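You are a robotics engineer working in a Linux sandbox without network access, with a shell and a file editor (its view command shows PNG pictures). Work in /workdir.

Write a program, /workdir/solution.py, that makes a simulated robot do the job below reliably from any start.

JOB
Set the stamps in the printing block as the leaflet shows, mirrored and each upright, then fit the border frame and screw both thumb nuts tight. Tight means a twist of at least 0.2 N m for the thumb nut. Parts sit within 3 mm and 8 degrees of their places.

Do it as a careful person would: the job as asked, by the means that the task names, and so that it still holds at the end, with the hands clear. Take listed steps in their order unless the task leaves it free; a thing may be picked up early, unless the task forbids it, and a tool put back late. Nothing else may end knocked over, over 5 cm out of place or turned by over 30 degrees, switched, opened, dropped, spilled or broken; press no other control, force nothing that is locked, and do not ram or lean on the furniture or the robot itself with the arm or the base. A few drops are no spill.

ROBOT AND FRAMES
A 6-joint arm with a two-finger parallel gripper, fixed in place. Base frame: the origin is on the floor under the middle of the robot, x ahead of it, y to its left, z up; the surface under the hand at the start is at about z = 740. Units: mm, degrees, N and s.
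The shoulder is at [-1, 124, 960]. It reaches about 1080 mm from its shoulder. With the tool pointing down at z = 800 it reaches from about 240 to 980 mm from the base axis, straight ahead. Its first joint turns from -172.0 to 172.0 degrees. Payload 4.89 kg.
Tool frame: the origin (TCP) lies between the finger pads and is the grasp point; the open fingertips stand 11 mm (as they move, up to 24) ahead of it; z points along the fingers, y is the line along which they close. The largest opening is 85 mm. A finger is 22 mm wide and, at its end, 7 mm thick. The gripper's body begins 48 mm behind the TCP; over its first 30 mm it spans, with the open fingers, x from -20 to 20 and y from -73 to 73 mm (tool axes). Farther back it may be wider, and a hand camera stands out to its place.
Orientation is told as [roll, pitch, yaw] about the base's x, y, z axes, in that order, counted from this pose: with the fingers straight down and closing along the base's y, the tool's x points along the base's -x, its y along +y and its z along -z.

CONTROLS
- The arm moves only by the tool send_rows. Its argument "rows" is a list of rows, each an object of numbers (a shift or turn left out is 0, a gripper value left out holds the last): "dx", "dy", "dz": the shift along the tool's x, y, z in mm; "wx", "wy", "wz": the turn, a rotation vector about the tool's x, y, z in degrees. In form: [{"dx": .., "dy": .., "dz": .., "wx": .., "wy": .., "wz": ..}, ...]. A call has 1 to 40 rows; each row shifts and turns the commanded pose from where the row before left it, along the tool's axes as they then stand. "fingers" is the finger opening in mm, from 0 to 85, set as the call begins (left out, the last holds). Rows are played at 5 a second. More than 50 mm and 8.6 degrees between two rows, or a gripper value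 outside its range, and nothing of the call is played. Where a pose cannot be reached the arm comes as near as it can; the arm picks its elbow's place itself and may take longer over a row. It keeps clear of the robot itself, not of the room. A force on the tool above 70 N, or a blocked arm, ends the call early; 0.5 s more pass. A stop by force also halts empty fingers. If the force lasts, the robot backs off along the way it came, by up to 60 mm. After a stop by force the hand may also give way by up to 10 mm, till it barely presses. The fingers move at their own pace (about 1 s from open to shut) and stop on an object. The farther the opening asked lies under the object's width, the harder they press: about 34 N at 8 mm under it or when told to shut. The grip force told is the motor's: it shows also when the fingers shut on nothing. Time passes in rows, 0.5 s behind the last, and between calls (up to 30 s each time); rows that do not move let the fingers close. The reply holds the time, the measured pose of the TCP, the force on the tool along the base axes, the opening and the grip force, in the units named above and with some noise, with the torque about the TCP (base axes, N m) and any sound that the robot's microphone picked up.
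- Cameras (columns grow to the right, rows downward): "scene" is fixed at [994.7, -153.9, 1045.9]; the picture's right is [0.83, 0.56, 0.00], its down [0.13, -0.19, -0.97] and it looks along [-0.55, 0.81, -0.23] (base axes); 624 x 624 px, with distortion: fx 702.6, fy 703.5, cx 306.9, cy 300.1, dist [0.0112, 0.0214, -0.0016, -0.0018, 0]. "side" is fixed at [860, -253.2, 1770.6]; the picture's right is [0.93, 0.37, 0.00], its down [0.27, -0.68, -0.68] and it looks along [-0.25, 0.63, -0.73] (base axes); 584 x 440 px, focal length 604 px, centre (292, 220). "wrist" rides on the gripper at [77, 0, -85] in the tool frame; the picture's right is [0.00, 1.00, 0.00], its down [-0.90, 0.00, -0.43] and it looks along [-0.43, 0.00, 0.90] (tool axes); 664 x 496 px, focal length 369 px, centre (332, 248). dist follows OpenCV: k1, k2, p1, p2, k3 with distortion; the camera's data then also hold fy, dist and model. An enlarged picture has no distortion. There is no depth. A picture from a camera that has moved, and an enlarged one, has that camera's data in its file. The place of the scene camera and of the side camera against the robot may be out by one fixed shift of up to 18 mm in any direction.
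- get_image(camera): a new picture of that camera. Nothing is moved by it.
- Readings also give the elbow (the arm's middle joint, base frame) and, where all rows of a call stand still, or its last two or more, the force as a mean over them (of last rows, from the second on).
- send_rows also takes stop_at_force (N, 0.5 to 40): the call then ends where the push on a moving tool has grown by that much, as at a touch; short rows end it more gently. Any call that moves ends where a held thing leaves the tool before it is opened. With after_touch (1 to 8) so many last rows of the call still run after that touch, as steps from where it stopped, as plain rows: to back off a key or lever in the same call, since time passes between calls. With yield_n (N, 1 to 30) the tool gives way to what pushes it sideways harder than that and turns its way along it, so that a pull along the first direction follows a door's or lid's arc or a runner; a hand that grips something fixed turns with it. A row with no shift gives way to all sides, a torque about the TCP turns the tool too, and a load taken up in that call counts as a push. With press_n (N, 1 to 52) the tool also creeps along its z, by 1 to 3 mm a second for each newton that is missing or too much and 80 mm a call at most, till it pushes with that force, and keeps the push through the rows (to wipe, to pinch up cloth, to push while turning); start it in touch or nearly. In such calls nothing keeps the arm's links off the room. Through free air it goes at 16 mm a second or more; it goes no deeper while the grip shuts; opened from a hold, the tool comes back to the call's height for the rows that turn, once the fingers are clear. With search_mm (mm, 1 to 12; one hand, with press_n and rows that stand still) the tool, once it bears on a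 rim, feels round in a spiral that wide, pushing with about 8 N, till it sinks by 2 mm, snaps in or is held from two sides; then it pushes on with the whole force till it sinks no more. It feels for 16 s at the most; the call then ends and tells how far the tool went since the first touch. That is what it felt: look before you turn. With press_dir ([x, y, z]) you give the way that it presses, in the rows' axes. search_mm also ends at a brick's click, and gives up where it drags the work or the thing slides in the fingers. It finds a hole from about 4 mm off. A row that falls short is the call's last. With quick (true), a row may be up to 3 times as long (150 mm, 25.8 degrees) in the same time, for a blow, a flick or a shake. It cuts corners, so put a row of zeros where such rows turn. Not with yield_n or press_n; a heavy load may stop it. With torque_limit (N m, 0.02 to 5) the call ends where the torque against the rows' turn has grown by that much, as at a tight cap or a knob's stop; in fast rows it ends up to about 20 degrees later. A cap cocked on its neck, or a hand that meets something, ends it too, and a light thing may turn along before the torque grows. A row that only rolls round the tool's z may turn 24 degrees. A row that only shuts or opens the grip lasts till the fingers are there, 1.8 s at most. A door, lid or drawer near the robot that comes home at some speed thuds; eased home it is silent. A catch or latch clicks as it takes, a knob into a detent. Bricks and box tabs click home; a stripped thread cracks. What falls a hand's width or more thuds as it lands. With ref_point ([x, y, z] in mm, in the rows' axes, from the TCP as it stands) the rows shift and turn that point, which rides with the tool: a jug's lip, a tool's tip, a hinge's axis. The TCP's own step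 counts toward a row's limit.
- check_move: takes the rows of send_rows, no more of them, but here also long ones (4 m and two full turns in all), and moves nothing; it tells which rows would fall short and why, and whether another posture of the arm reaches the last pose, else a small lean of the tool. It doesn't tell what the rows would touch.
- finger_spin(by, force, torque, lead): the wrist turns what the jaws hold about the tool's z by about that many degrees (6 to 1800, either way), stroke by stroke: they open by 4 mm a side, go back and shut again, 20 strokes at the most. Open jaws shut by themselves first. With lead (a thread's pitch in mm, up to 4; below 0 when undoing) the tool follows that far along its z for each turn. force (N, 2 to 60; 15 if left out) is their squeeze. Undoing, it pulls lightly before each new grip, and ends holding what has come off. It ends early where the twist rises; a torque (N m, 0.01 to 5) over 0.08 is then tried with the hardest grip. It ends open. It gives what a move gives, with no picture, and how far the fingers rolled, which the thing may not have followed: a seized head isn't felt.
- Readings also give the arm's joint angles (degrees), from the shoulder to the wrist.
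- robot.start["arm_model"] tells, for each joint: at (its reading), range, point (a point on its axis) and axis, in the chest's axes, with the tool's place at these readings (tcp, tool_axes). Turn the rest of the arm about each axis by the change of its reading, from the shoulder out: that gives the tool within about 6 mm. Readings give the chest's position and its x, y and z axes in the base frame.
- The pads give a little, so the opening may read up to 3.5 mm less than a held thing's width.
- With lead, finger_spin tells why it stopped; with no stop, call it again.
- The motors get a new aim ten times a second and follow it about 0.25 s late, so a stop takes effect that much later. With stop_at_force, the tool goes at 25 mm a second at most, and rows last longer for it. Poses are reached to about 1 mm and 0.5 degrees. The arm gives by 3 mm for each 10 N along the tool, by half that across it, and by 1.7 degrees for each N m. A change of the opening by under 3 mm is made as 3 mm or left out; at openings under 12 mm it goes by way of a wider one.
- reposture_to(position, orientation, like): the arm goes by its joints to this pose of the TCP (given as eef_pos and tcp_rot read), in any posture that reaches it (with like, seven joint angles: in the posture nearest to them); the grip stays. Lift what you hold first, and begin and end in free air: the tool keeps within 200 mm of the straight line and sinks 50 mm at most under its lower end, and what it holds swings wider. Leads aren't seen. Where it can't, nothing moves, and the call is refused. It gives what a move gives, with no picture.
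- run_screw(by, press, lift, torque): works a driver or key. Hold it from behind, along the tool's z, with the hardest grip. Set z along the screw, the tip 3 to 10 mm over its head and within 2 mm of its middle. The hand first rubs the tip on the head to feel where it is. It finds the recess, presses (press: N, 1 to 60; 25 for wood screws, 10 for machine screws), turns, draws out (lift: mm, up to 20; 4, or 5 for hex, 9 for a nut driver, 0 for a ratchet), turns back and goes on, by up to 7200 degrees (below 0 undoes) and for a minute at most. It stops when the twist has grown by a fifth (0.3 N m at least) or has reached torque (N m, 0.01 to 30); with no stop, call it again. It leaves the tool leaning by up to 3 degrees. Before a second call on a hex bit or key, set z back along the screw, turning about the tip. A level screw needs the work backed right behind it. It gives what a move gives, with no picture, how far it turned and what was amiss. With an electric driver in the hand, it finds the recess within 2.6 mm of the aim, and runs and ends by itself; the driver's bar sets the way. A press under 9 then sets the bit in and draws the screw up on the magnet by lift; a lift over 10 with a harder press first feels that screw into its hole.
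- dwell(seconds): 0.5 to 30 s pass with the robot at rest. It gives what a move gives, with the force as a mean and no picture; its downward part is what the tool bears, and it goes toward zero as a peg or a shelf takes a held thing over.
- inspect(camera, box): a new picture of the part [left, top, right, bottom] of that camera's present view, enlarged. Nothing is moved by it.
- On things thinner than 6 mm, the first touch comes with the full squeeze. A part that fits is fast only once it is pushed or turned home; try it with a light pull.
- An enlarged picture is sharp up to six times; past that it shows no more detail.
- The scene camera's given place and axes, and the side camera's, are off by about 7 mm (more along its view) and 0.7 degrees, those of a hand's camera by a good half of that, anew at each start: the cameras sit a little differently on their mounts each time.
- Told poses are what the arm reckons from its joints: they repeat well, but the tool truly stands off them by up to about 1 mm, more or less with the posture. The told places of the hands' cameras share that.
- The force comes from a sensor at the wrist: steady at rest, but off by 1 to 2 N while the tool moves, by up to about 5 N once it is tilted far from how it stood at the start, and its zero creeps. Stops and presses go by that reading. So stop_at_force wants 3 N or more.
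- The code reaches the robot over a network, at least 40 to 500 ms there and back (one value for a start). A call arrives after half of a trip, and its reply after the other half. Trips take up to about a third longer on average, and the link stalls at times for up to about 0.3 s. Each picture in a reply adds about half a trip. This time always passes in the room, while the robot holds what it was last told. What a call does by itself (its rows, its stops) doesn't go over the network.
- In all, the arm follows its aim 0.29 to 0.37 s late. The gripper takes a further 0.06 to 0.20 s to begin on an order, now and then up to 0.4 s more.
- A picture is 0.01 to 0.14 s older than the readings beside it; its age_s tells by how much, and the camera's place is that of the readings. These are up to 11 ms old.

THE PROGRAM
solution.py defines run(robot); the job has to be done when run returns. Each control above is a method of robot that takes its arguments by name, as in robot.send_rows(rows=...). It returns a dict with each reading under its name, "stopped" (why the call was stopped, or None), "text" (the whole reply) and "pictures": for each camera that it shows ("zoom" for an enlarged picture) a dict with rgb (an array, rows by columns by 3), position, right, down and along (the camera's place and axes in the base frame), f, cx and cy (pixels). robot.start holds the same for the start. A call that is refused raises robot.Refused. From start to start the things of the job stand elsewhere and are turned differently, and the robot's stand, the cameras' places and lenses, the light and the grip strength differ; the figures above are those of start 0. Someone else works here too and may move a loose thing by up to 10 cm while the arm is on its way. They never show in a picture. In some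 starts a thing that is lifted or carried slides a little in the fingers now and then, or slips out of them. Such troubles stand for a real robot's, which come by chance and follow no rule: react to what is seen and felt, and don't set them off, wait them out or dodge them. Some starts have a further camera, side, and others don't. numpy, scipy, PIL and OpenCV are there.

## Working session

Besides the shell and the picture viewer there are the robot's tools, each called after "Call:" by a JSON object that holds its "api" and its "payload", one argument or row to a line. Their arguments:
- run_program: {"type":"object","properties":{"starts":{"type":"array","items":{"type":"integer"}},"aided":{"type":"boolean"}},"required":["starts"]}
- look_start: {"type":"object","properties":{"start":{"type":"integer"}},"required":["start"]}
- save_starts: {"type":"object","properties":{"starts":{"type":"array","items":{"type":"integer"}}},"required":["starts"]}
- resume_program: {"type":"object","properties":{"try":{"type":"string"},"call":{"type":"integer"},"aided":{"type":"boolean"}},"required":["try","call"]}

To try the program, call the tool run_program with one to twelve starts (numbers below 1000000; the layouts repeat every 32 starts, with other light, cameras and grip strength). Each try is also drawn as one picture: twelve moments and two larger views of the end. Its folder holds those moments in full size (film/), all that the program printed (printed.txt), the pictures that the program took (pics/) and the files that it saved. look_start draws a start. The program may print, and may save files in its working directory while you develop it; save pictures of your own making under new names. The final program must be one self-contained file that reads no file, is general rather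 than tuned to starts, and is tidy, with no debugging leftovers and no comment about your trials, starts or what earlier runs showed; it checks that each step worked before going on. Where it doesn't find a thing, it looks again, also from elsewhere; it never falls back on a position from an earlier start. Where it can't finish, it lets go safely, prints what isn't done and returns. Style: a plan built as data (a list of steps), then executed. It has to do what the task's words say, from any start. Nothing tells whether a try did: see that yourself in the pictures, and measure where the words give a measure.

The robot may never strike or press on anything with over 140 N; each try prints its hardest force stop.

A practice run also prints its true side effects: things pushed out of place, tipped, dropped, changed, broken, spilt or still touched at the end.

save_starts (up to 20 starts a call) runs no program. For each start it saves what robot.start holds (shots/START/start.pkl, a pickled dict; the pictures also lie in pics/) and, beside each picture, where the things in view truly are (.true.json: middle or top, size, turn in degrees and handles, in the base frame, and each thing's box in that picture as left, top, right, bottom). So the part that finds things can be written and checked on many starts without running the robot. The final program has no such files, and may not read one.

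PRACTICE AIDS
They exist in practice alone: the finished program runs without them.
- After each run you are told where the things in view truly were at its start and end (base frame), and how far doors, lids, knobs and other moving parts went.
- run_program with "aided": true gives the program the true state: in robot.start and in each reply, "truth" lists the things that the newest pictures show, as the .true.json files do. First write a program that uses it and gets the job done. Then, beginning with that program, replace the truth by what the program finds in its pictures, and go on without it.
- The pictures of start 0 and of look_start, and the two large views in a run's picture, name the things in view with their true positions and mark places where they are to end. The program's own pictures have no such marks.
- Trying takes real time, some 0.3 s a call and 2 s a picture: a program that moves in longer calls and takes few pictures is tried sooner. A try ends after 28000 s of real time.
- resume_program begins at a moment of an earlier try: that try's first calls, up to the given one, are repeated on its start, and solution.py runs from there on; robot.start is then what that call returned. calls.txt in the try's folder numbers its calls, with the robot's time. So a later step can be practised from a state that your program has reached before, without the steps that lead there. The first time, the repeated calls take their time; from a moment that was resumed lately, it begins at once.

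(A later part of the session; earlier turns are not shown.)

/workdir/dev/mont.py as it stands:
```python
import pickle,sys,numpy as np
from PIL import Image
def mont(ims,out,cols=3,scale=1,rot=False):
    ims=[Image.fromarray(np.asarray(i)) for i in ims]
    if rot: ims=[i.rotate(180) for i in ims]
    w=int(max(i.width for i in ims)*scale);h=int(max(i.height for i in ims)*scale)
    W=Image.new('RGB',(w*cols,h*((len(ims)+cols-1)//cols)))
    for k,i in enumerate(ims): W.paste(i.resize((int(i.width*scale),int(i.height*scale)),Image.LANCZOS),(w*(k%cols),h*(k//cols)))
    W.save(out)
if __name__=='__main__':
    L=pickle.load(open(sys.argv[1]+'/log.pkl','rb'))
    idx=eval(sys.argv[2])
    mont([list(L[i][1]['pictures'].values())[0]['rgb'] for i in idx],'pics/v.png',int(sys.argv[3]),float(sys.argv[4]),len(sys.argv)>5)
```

View /workdir/pics/v.png

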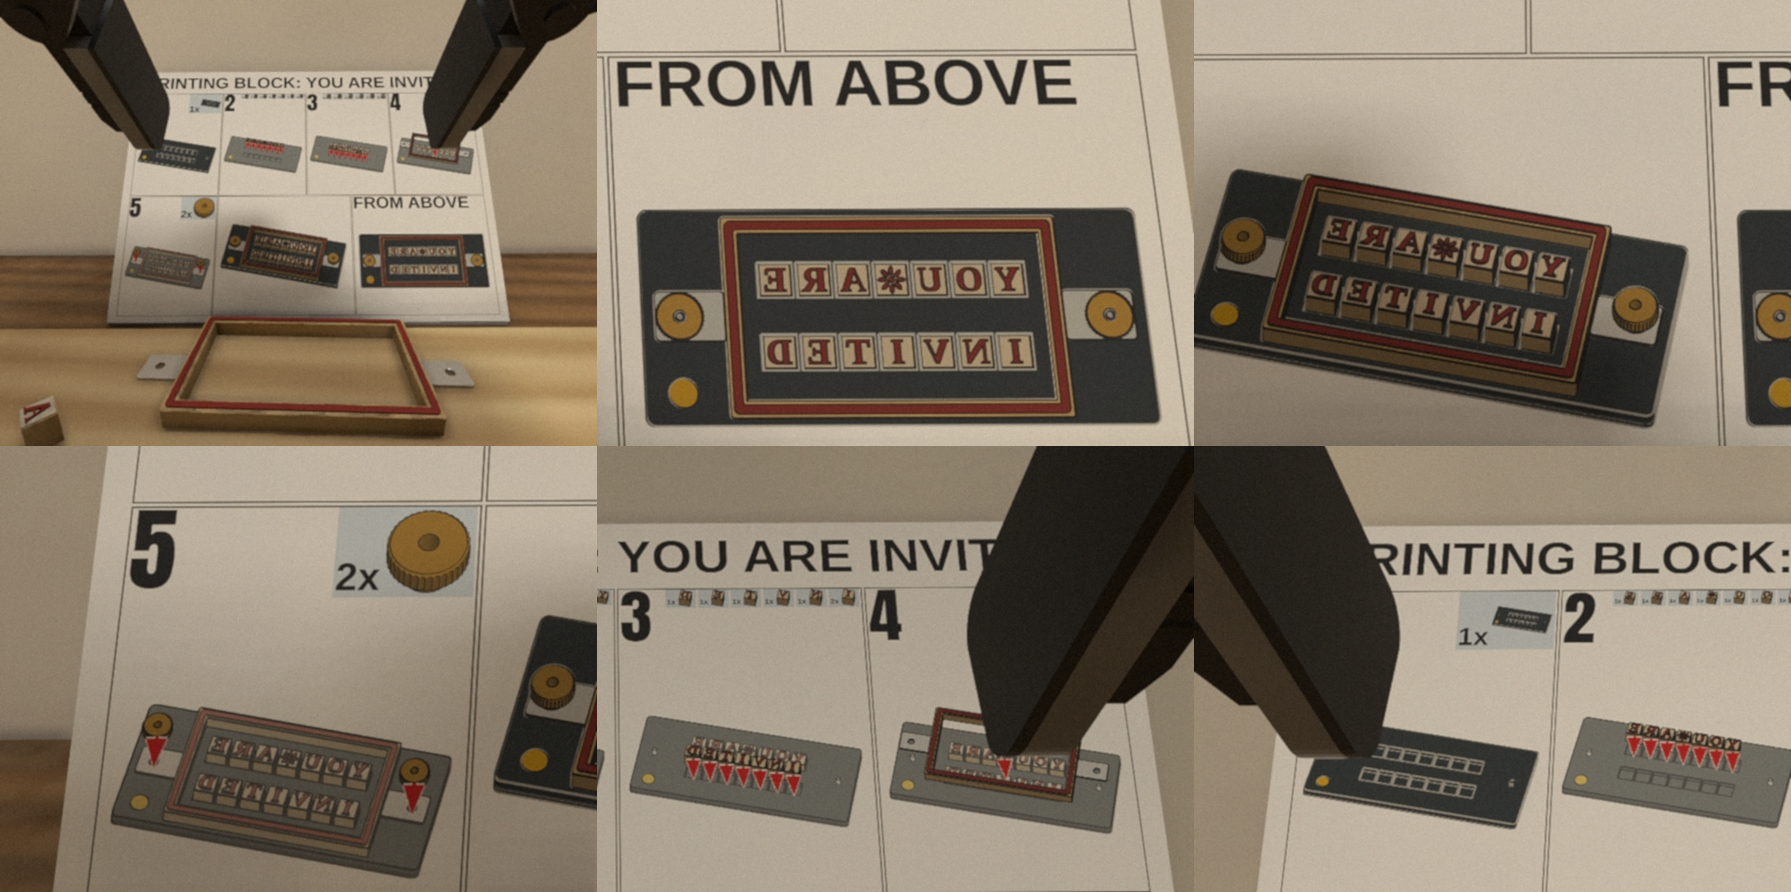

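```bash
cd /workdir; python3 dev/mont.py runs/005_start0 "[7,8,9,11,12,16]" 3 0.9; cat > dev/truth.py <<'E'
import json,glob,pickle
def truth(s):
    T={}
    for f in glob.glob(f'/workdir/shots/{s}/pics/*.true.json'):
        for t in json.load(open(f))['things']: T[(t['name'],tuple(t['centre']))]=t
    return list(T.values())
def start(s): return pickle.load(open(f'/workdir/shots/{s}/start.pkl','rb'))
E
cd dev; python3 -c "
from truth import *
import numpy as np
for s in range(32):
    st=start(s); b=np.array(st['arm_model']['point'][0])
    T=truth(s); S=[t for t in T if 'stamp' in t['name']]
    r=sorted([(round(np.hypot(t['centre'][0]-b[0],t['centre'][1]-b[1])),'L' if t['tilt'] else '') for t in S])
    P=np.array([t['centre'][:2] for t in S]); D=np.linalg.norm(P[:,None]-P,axis=2)+np.eye(14)*1e3
    u=(P[:,0]+P[:,1])/2**.5; v=(P[:,1]-P[:,0])/2**.5
    F=[t for t in T if 'frame' in t['name']][0]['centre']
    print(s,b,r[0],r[-3:],'lying',[a for a,b in r if b],'mind',np.sort(D.min(1))[::2][:3].round(),'u',u.min().round(),u.max().round(),'v',v.min().round(),v.max().round(),'F',round((F[0]+F[1])/2**.5),round((F[1]-F[0])/2**.5))
"
```

```text
0 [60.  0.  0.] (655, 'L') [(850, ''), (893, ''), (945, '')] lying [655, 806] mind [55. 56. 63.] u 626.0 898.0 v -343.0 400.0 F 920 26
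1 [60.  0.  0.] (638, '') [(815, ''), (876, ''), (896, 'L')] lying [708, 896] mind [42. 50. 51.] u 603.0 880.0 v -365.0 337.0 F 822 7
2 [60.  0.  0.] (694, 'L') [(902, ''), (917, ''), (918, '')] lying [694, 846] mind [48. 48. 52.] u 621.0 957.0 v -344.0 398.0 F 831 -32
3 [60.  0.  0.] (548, '') [(812, ''), (815, ''), (819, '')] lying [731, 801] mind [40. 49. 57.] u 539.0 848.0 v -367.0 351.0 F 772 -30
4 [60.  0.  0.] (646, '') [(837, ''), (869, ''), (889, '')] lying [] mind [53. 69. 70.] u 641.0 879.0 v -393.0 334.0 F 822 -30
5 [60.  0.  0.] (634, '') [(918, ''), (931, ''), (941, '')] lying [] mind [52. 58. 69.] u 654.0 964.0 v -407.0 269.0 F 872 -80
6 [60.  0.  0.] (579, '') [(833, ''), (849, ''), (873, '')] lying [659] mind [31. 38. 42.] u 537.0 779.0 v -228.0 451.0 F 815 218
7 [60.  0.  0.] (504, '') [(822, ''), (824, ''), (829, '')] lying [713] mind [48. 57. 60.] u 537.0 862.0 v -397.0 334.0 F 775 -58
8 [60.  0.  0.] (646, 'L') [(908, ''), (918, ''), (942, '')] lying [646] mind [37. 39. 40.] u 629.0 954.0 v -395.0 315.0 F 872 -30
9 [60.  0.  0.] (702, '') [(925, ''), (941, ''), (977, '')] lying [915] mind [45. 56. 64.] u 712.0 961.0 v -390.0 346.0 F 922 -30
10 [60.  0.  0.] (629, '') [(866, ''), (872, ''), (886, '')] lying [] mind [37. 43. 48.] u 613.0 899.0 v -344.0 329.0 F 822 20
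11 [60.  0.  0.] (706, 'L') [(932, ''), (963, 'L'), (974, '')] lying [706, 963] mind [35. 50. 56.] u 675.0 960.0 v -317.0 395.0 F 922 20
12 [60.  0.  0.] (598, '') [(867, ''), (870, ''), (877, '')] lying [] mind [52. 57. 59.] u 624.0 919.0 v -362.0 334.0 F 822 -30
13 [60.  0.  0.] (617, '') [(849, ''), (888, ''), (906, '')] lying [798] mind [39. 43. 50.] u 591.0 921.0 v -303.0 434.0 F 822 70
14 [60.  0.  0.] (608, '') [(837, ''), (842, ''), (886, '')] lying [695, 749, 829] mind [44. 46. 52.] u 606.0 845.0 v -306.0 440.0 F 771 70
15 [60.  0.  0.] (633, '') [(857, ''), (863, ''), (908, '')] lying [] mind [43. 53. 66.] u 596.0 899.0 v -242.0 483.0 F 822 120
16 [60.  0.  0.] (638, 'L') [(908, ''), (938, ''), (952, '')] lying [638, 667] mind [44. 44. 51.] u 622.0 937.0 v -322.0 367.0 F 872 21
17 [60.  0.  0.] (639, '') [(869, ''), (875, 'L'), (883, '')] lying [743, 875] mind [39. 42. 69.] u 623.0 908.0 v -354.0 387.0 F 822 20
18 [60.  0.  0.] (588, '') [(824, ''), (868, ''), (876, '')] lying [684] mind [45. 66. 66.] u 540.0 847.0 v -253.0 483.0 F 772 120
19 [60.  0.  0.] (690, '') [(929, ''), (993, ''), (1018, '')] lying [876] mind [48. 53. 53.] u 708.0 953.0 v -251.0 452.0 F 922 120
20 [60.  0.  0.] (663, '') [(871, ''), (874, ''), (938, 'L')] lying [806, 938] mind [35. 42. 48.] u 606.0 907.0 v -196.0 500.0 F 822 120
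21 [60.  0.  0.] (675, 'L') [(899, 'L'), (915, ''), (934, '')] lying [675, 899] mind [40. 49. 69.] u 631.0 931.0 v -300.0 395.0 F 872 70
22 [60.  0.  0.] (694, '') [(913, ''), (929, ''), (963, '')] lying [787] mind [43. 46. 49.] u 714.0 971.0 v -306.0 358.0 F 879 39
23 [60.  0.  0.] (604, 'L') [(782, ''), (811, ''), (834, '')] lying [604, 686] mind [42. 46. 51.] u 527.0 865.0 v -355.0 361.0 F 772 20
24 [60.  0.  0.] (650, 'L') [(851, ''), (883, ''), (915, '')] lying [650, 708] mind [40. 42. 47.] u 607.0 912.0 v -258.0 458.0 F 822 120
25 [60.  0.  0.] (607, '') [(842, ''), (860, ''), (863, '')] lying [] mind [35. 46. 57.] u 613.0 904.0 v -378.0 319.0 F 822 -30
26 [60.  0.  0.] (577, 'L') [(827, ''), (835, ''), (839, '')] lying [577] mind [39. 53. 58.] u 530.0 850.0 v -420.0 267.0 F 771 -80
27 [60.  0.  0.] (658, '') [(915, ''), (919, ''), (937, '')] lying [] mind [44. 48. 48.] u 663.0 938.0 v -392.0 304.0 F 872 -30
28 [60.  0.  0.] (575, 'L') [(842, ''), (898, ''), (924, 'L')] lying [575, 768, 924] mind [50. 53. 59.] u 572.0 869.0 v -460.0 264.0 F 844 -73
29 [60.  0.  0.] (731, '') [(950, ''), (957, ''), (980, '')] lying [884] mind [41. 43. 53.] u 710.0 1018.0 v -406.0 319.0 F 922 -30
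30 [60.  0.  0.] (591, 'L') [(871, ''), (887, ''), (897, '')] lying [591] mind [45. 47. 76.] u 576.0 887.0 v -329.0 356.0 F 822 20
31 [60.  0.  0.] (638, '') [(911, ''), (912, ''), (939, 'L')] lying [939] mind [38. 40. 63.] u 661.0 929.0 v -453.0 281.0 F 872 -80
```

View /workdir/pics/v.png

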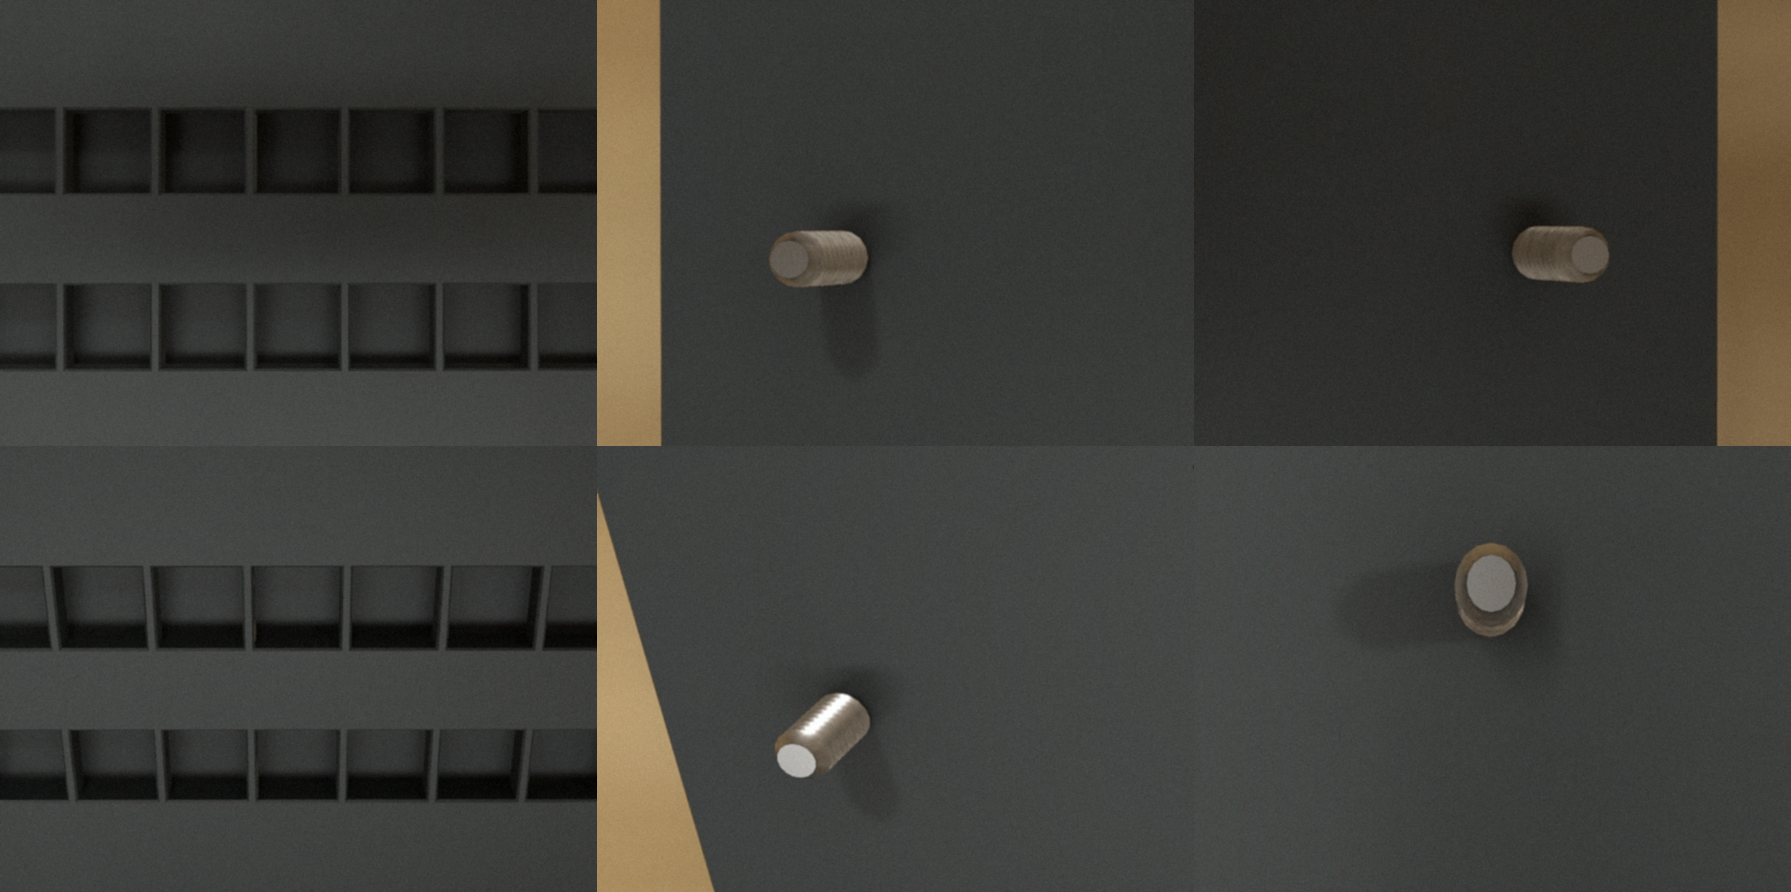

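```bash
cd /workdir
cat > dev/lib1.py <<'E'
import numpy as np, pickle, math, time
from scipy.spatial.transform import Rotation as Rot
R0=np.diag([-1.,1.,-1.]); UP=np.array([0,0,1.])
def unit(v): return np.asarray(v,float)/np.linalg.norm(v)
def turn(axis,deg): return Rot.from_rotvec(unit(axis)*math.radians(deg)).as_matrix()
def rot_of(rpy): return Rot.from_euler('xyz',rpy,degrees=True).as_matrix()@R0
def tool(yaw,pitch=0): return Rot.from_euler('z',yaw,degrees=True).as_matrix()@Rot.from_euler('y',pitch,degrees=True).as_matrix()@R0
def wrap(a): return (a+180)%360-180
def swing(a,b):
    c=np.cross(a,b); s=np.linalg.norm(c)
    return np.eye(3) if s<1e-9 else Rot.from_rotvec(c/s*math.atan2(s,a@b)).as_matrix()
class Kin:
    def __init__(s,start):
        m=start['arm_model']; c=np.array(start['chest position'])
        P=np.array(m['point'])+c; A=np.array(m['axis']); T=np.array(m['tcp'])+c
        X,Y,Z=np.array(m['tool_axes'])
        n=unit(A[1]); s.base=P[0]
        s.L=(T-P[5])@Z; W=T-s.L*Z
        s.side=(W-s.base)@n; s.back=(P[4]-W)@A[5]
        flat=lambda v:v-(v@n)*n
        s.l1=np.linalg.norm(flat(P[3]-P[1])); s.l2=np.linalg.norm(flat(P[4]-P[3]))
    def solve(s,p,R):
        z=R[:,2]; W=p-s.L*z; d=W-s.base
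        az=math.atan2(d[1],d[0])-math.asin(s.side/math.hypot(d[0],d[1]))
        n=np.array([-math.sin(az),math.cos(az),0])
        a5=unit(np.cross(n,z))
        D=W+s.back*a5-s.base; D-=(D@n)*n
        q6=math.degrees(math.atan2(np.cross(a5,R[:,0])@z,a5@R[:,0]))
        return s.l1+s.l2-np.linalg.norm(D),q6,math.degrees(az),math.degrees(math.acos(n@z))
class Arm:
    def __init__(s,robot):
        s.r=robot; s.last=robot.start; s.sync(); s.log=[]; s.v=True
        s.k=Kin(robot.start) if 'arm_model' in robot.start else None
    def sync(s):
        s.p=np.array(s.last['eef_pos'],float); s.R=rot_of(s.last['tcp_rot'])
    def split(s,p,R):
        H=swing(-UP,R[:,2]).T@R@R0
        az=math.degrees(math.atan2(p[1],p[0]-60))
        return R[:,2],az+wrap(math.degrees(math.atan2(H[1,0],H[0,0]))-az)
    def rows(s,p,R,step=45,astep=8):
        z0,h0=s.split(s.p,s.R); z1,h1=s.split(p,R)
        ang=math.hypot(h1-h0,math.degrees(math.acos(min(1,z0@z1))))
        n=max(1,math.ceil(np.linalg.norm(p-s.p)/step),math.ceil(1.05*ang/astep))
        out=[];Rk=s.R
        for i in range(1,n+1):
            Rn=swing(-UP,unit(z0+(z1-z0)*i/n))@tool(h0+(h1-h0)*i/n)
            d=Rk.T@((p-s.p)/n); w=Rot.from_matrix(Rk.T@Rn).as_rotvec(degrees=True)
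            out.append(dict(zip(('dx','dy','dz','wx','wy','wz'),map(float,[*d,*w])))); Rk=Rn
        return out
    def go(s,p,R=None,step=45,astep=8,hold=0,**kw):
        p=np.array(p,float); R=s.R if R is None else R
        if s.k and s.k.solve(p,R)[0]<2: print('UNREACHABLE',p,s.k.solve(p,R)); return
        rows=s.rows(p,R,step,astep)+[{}]*hold
        while rows:
            s.last=s.r.send_rows(rows=rows[:40],**kw); rows=rows[40:]
        s.p,s.R=p,R
        s.show()
        if s.last['stopped']: s.sync()
        return s.last
    def show(s,tag=''):
        L=s.last
        if s.v: print(tag,'t',L['time_s'],L['eef_pos'],'e',np.round(np.array(L['eef_pos'])-s.p,1),np.round(Rot.from_matrix(rot_of(L['tcp_rot'])@s.R.T).as_rotvec(degrees=True),1),'F',L['force'],'M',L['moment'],'w',L['width'],L['grip_force'],L['stopped'] or '')
    def pic(s,cam='wrist',box=None,tag=''):
        r=s.r.get_image(camera=cam) if box is None else s.r.inspect(camera=cam,box=[float(b) for b in box])
        r['arm']=s.last
        s.log.append((tag,r))
        if s.v: print('pic',len(s.log)-1,tag)
        return list(r['pictures'].values())[0]
    def save(s): pickle.dump(s.log,open('log.pkl','wb'))
    def look(s,x,yaw,dist=130,pitch=0,**kw):
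        R=tool(yaw,pitch); cam=np.array(x,float)-dist*(R@np.array([-0.43,0,0.903]))
        return s.go(cam-R@np.array([77,0,-85.]),R,hold=3,**kw)
def zbox(pic,x,zoom):
    d=np.array(x)-pic['position']; u=pic['cx']+pic['f']*(d@pic['right'])/(d@pic['along']); v=pic['cy']+pic['f']*(d@pic['down'])/(d@pic['along'])
    h,w=pic['rgb'].shape[:2]
    a,b=w/zoom/2,h/zoom/2
    u=min(max(u,a),w-a);v=min(max(v,b),h-b)
    return [u-a,v-b,u+a,v+b]
E
cd dev; python3 -c "
from lib1 import *; from truth import *
k=Kin(start(0)); print(vars(k))
for tag,r in pickle.load(open('../runs/005_start0/log.pkl','rb'))[:1]: print(r.keys())
for s in (0,5,9):
  st=start(s); print(k.solve(np.array(st['eef_pos']),rot_of(st['tcp_rot'])),st['joint angles'])
print(k.solve(np.array([593.1, 640.0, 890.6]),rot_of([-4.8, 16.4, 12.9])),[40.0, 74.2, 0.0, 4.7, 62.2, 86.9, 26.0])
print(k.solve(np.array([555.9, 657.3, 885.4]),rot_of([8.4, -4.5, -75.8])),[46.0, 49.7, 0.0, 58.0, 112.5, 98.2, 121.1])
"; cd ..
cat dev/lib1.py > solution.py; cat >> solution.py <<'E'
def run(robot):
    a=Arm(robot)
    sc=robot.start['pictures']['scene']
    # hand shape: side-on to the scene camera
    P=np.array([560,330,900.])
    a.go(P,tool(34),hold=3)
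    a.pic('scene',zbox(sc,P+[0,0,130],1.6),'hand')
    a.go(P,tool(124),hold=3)
    a.pic('scene',zbox(sc,P+[0,0,130],1.6),'hand')
    a.go(P,tool(124),hold=6,fingers=18)
    a.pic('scene',zbox(sc,P+[0,0,30],4),'hand')
    a.go(P,tool(124),hold=6,fingers=30)
    a.pic('scene',zbox(sc,P+[0,0,30],4),'hand')
    a.go(P,tool(34),hold=3)
    a.pic('scene',zbox(sc,P+[0,0,30],4),'hand')
    a.pic('scene',zbox(sc,[700,700,1200],1),'hand')
    for i in range(2): a.last=robot.dwell(seconds=0.5); a.show('dwell')
    for d in ([.3,0,0],[.3,0,0],[-.3,0,0],[0,.3,0],[0,.5,0],[0,-.5,0],[0,0,-.5],[0,0,.5]): a.go(a.p+d)
    a.go(a.p+[0,0,0],tool(34.3)); a.go(a.p,tool(34.3,.3))
    a.v=False
    a.go(P,tool(45),fingers=85)
    for x in ([687,445,772],[749,458,772],[708,375,772],[765,345,755]):
        a.look(x,45,dist=170)
        p=a.pic(tag='stamps')
        a.pic(box=zbox(p,x,6),tag='stampz')
    a.go([500,500,900])
    for x in ([262,623,749],[224,789,749],[377,690,772]):
        a.look(x,75,dist=170)
        p=a.pic(tag='stamps')
        a.pic(box=zbox(p,x,6),tag='stampz')
    a.go([500,500,900])
    for yaw in (45,-45,135):
        a.look([632,669,760],yaw,dist=260,pitch=0)
        p=a.pic(tag='frame')
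        for x in ([632+70,669-75,756],[632-70,669+75,756]):
            a.pic(box=zbox(p,x,3),tag='framez')
    a.save()
E
```

```text
{'base': array([5.99e+01, 1.00e-01, 9.60e+02]), 'L': np.float64(242.0508099999999), 'side': np.float64(133.98605936372743), 'back': np.float64(100.0122341777247), 'l1': np.float64(425.02337027637407), 'l2': np.float64(392.0265413850287)}
dict_keys(['stopped', 'text', 'taken', 'pictures'])
(np.float64(350.28269169132295), 26.39737483198438, 26.39737483198438, 90.0) [26.4, -9.8, 0.0, 110.4, 100.6, 90.0, 26.4]
(np.float64(285.873455549103), 24.227976205117702, 24.22800886227229, 89.95896313013527) [24.2, 8.5, 0.0, 99.0, 107.5, 90.0, 24.2]
(np.float64(252.8146277353236), 75.39549190630508, 75.39549190630508, 90.0) [75.4, 7.8, 0.0, 92.7, 100.6, 90.0, 75.4]
(np.float64(0.4718437445237669), 25.98306359358586, 40.030839113811645, 86.91414137332195) [40.0, 74.2, 0.0, 4.7, 62.2, 86.9, 26.0]
(np.float64(102.33240800702674), 121.14791026160604, 46.025228951638354, 98.22046274953699) [46.0, 49.7, 0.0, 58.0, 112.5, 98.2, 121.1]
```

Call:
{"api": "run_program", "payload": {
  "starts": [0]
}}

```text
start 0: the program ran to its end; ended at 71 s after 59 calls; force stops 0; side effects: none; picture: runs/006_start0/film.png
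truly, at the start (base frame, mm): printing block middle [496.0, 525.0, 761.0], turned -45.0 degrees; letter y stamp middle [797.0, 312.0, 753.0], turned -46.0 degrees; letter o stamp middle [316.0, 612.0, 761.0], turned 84.0 degrees; letter u stamp middle [747.0, 287.0, 761.0], turned 134.0 degrees; flower stamp middle [377.0, 690.0, 761.0], turned 148.0 degrees; letter a stamp middle [471.0, 744.0, 761.0], turned -93.0 degrees; letter r stamp middle [687.0, 445.0, 761.0], turned -34.0 degrees; letter e stamp middle [616.0, 545.0, 761.0], turned 15.0 degrees; letter i stamp middle [853.0, 410.0, 761.0], turned 71.0 degrees; letter n stamp middle [708.0, 375.0, 761.0], turned 124.0 degrees; letter v stamp middle [382.0, 888.0, 761.0], turned -124.0 degrees; letter i stamp middle [312.0, 779.0, 761.0], turned 59.0 degrees; letter t stamp middle [224.0, 789.0, 749.0], turned -139.0 degrees; letter e stamp middle [262.0, 623.0, 749.0], turned 137.0 degrees; letter d stamp middle [749.0, 458.0, 761.0], turned 57.0 degrees; border frame middle [632.0, 669.0, 756.0], turned 133.0 degrees
truly, at the end (base frame, mm): printing block middle [496.0, 525.0, 761.0], turned -45.0 degrees; letter y stamp middle [797.0, 312.0, 753.0], turned -46.0 degrees; letter o stamp middle [316.0, 612.0, 761.0], turned 84.0 degrees; letter u stamp middle [747.0, 287.0, 761.0], turned 134.0 degrees; flower stamp middle [377.0, 690.0, 761.0], turned 148.0 degrees; letter a stamp middle [471.0, 744.0, 761.0], turned -93.0 degrees; letter r stamp middle [687.0, 445.0, 761.0], turned -34.0 degrees; letter e stamp middle [616.0, 545.0, 761.0], turned 15.0 degrees; letter i stamp middle [853.0, 410.0, 761.0], turned 71.0 degrees; letter n stamp middle [708.0, 375.0, 761.0], turned 124.0 degrees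; letter v stamp middle [382.0, 888.0, 761.0], turned -124.0 degrees; letter i stamp middle [312.0, 779.0, 761.0], turned 59.0 degrees; letter t stamp middle [224.0, 789.0, 749.0], turned -139.0 degrees; letter e stamp middle [262.0, 623.0, 749.0], turned 137.0 degrees; letter d stamp middle [749.0, 458.0, 761.0], turned 57.0 degrees; border frame middle [632.0, 669.0, 756.0], turned 133.0 degrees
 t 2.5 [559.8, 330.3, 899.8] e [-0.2  0.3 -0.2] [ 0.1  0.3 -0.1] F [-0.4, -0.3, 1.1] M [0.04, -0.05, 0.0] w 85.1 0.1 
pic 0 hand
 t 6.7 [559.8, 330.4, 900.1] e [-0.2  0.4  0.1] [0.  0.1 0. ] F [0.1, -0.6, 0.6] M [0.06, 0.01, 0.0] w 85.1 0.1 
pic 1 hand
 t 10.1 [559.8, 330.4, 900.1] e [-0.2  0.4  0.1] [0.  0.1 0. ] F [0.2, -0.6, 0.6] M [0.07, 0.02, -0.01] w 17.8 0.0 
pic 2 hand
 t 12.9 [559.8, 330.4, 900.1] e [-0.2  0.4  0.1] [0.  0.1 0. ] F [0.3, -0.6, 0.8] M [0.07, 0.05, -0.01] w 30.3 0.0 
pic 3 hand
 t 16.9 [559.8, 330.5, 900.0] e [-0.2  0.5  0. ] [ 0.2 -0.1 -0.1] F [0.0, -0.2, 0.4] M [0.02, -0.01, -0.01] w 30.3 0.1 
pic 4 hand
pic 5 hand
dwell t 18.7 [559.8, 330.4, 900.0] e [-0.2  0.4  0. ] [ 0.2 -0.1 -0.1] F [0.2, -0.1, 0.4] M [0.0, 0.01, -0.01] w 30.3 0.1 
dwell t 19.9 [559.8, 330.5, 900.0] e [-0.2  0.5  0. ] [ 0.2 -0.1 -0.1] F [-0.1, -0.1, 0.5] M [0.0, -0.02, -0.01] w 30.3 0.0 
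 t 20.9 [559.8, 330.5, 900.0] e [-0.5  0.5  0. ] [ 0.2 -0.1 -0.1] F [0.0, -0.2, 0.7] M [0.01, 0.0, -0.01] w 30.3 0.0 
 t 21.9 [560.4, 329.9, 899.8] e [-0.2 -0.1 -0.2] [ 0.2 -0.1 -0.1] F [-0.2, 0.0, 0.1] M [-0.03, -0.03, -0.01] w 30.3 0.1 
 t 23.0 [560.4, 329.8, 899.8] e [ 0.1 -0.2 -0.2] [ 0.2 -0.1 -0.1] F [-0.1, 0.1, 0.2] M [-0.04, -0.01, -0.01] w 30.3 0.1 
 t 24.0 [559.7, 330.4, 899.8] e [-0.6  0.1 -0.2] [ 0.2 -0.1 -0.1] F [0.1, -0.5, 0.7] M [0.06, 0.0, 0.0] w 30.3 0.1 
 t 25.0 [559.7, 330.4, 899.8] e [-0.6 -0.4 -0.2] [ 0.2 -0.1 -0.1] F [0.1, -0.5, 0.7] M [0.05, 0.0, 0.0] w 30.3 0.1 
 t 26.0 [559.8, 330.3, 899.8] e [-0.5  0.  -0.2] [ 0.2 -0.1 -0.1] F [-0.2, -0.5, 0.9] M [0.07, -0.03, 0.0] w 30.3 0.0 
 t 27.0 [559.7, 330.4, 899.8] e [-0.6  0.1  0.3] [ 0.2 -0.1 -0.1] F [-0.2, -0.5, 0.6] M [0.06, -0.04, 0.0] w 30.3 0.0 
 t 28.0 [559.8, 330.4, 899.8] e [-0.5  0.1 -0.2] [ 0.2 -0.1 -0.1] F [0.0, -0.3, 0.8] M [0.03, -0.01, 0.0] w 30.3 0.1 
 t 29.1 [559.8, 330.4, 899.8] e [-0.5  0.1 -0.2] [ 0.2 -0.1  0.1] F [0.2, -0.6, 1.1] M [0.07, 0.02, -0.01] w 30.3 0.1 
 t 30.1 [559.8, 330.4, 899.8] e [-0.5  0.1 -0.2] [0.1 0.1 0.1] F [0.3, -0.1, 0.7] M [0.01, 0.04, -0.01] w 30.3 0.1
```

```bash
cd /workdir; python3 dev/mont.py runs/006_start0 "range(6)" 3 0.9; cp pics/v.png pics/v1.png; python3 dev/mont.py runs/006_start0 "[7,9,11,12,13,15,17,19,21]" 3 0.8
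```

```text
(no output)
```

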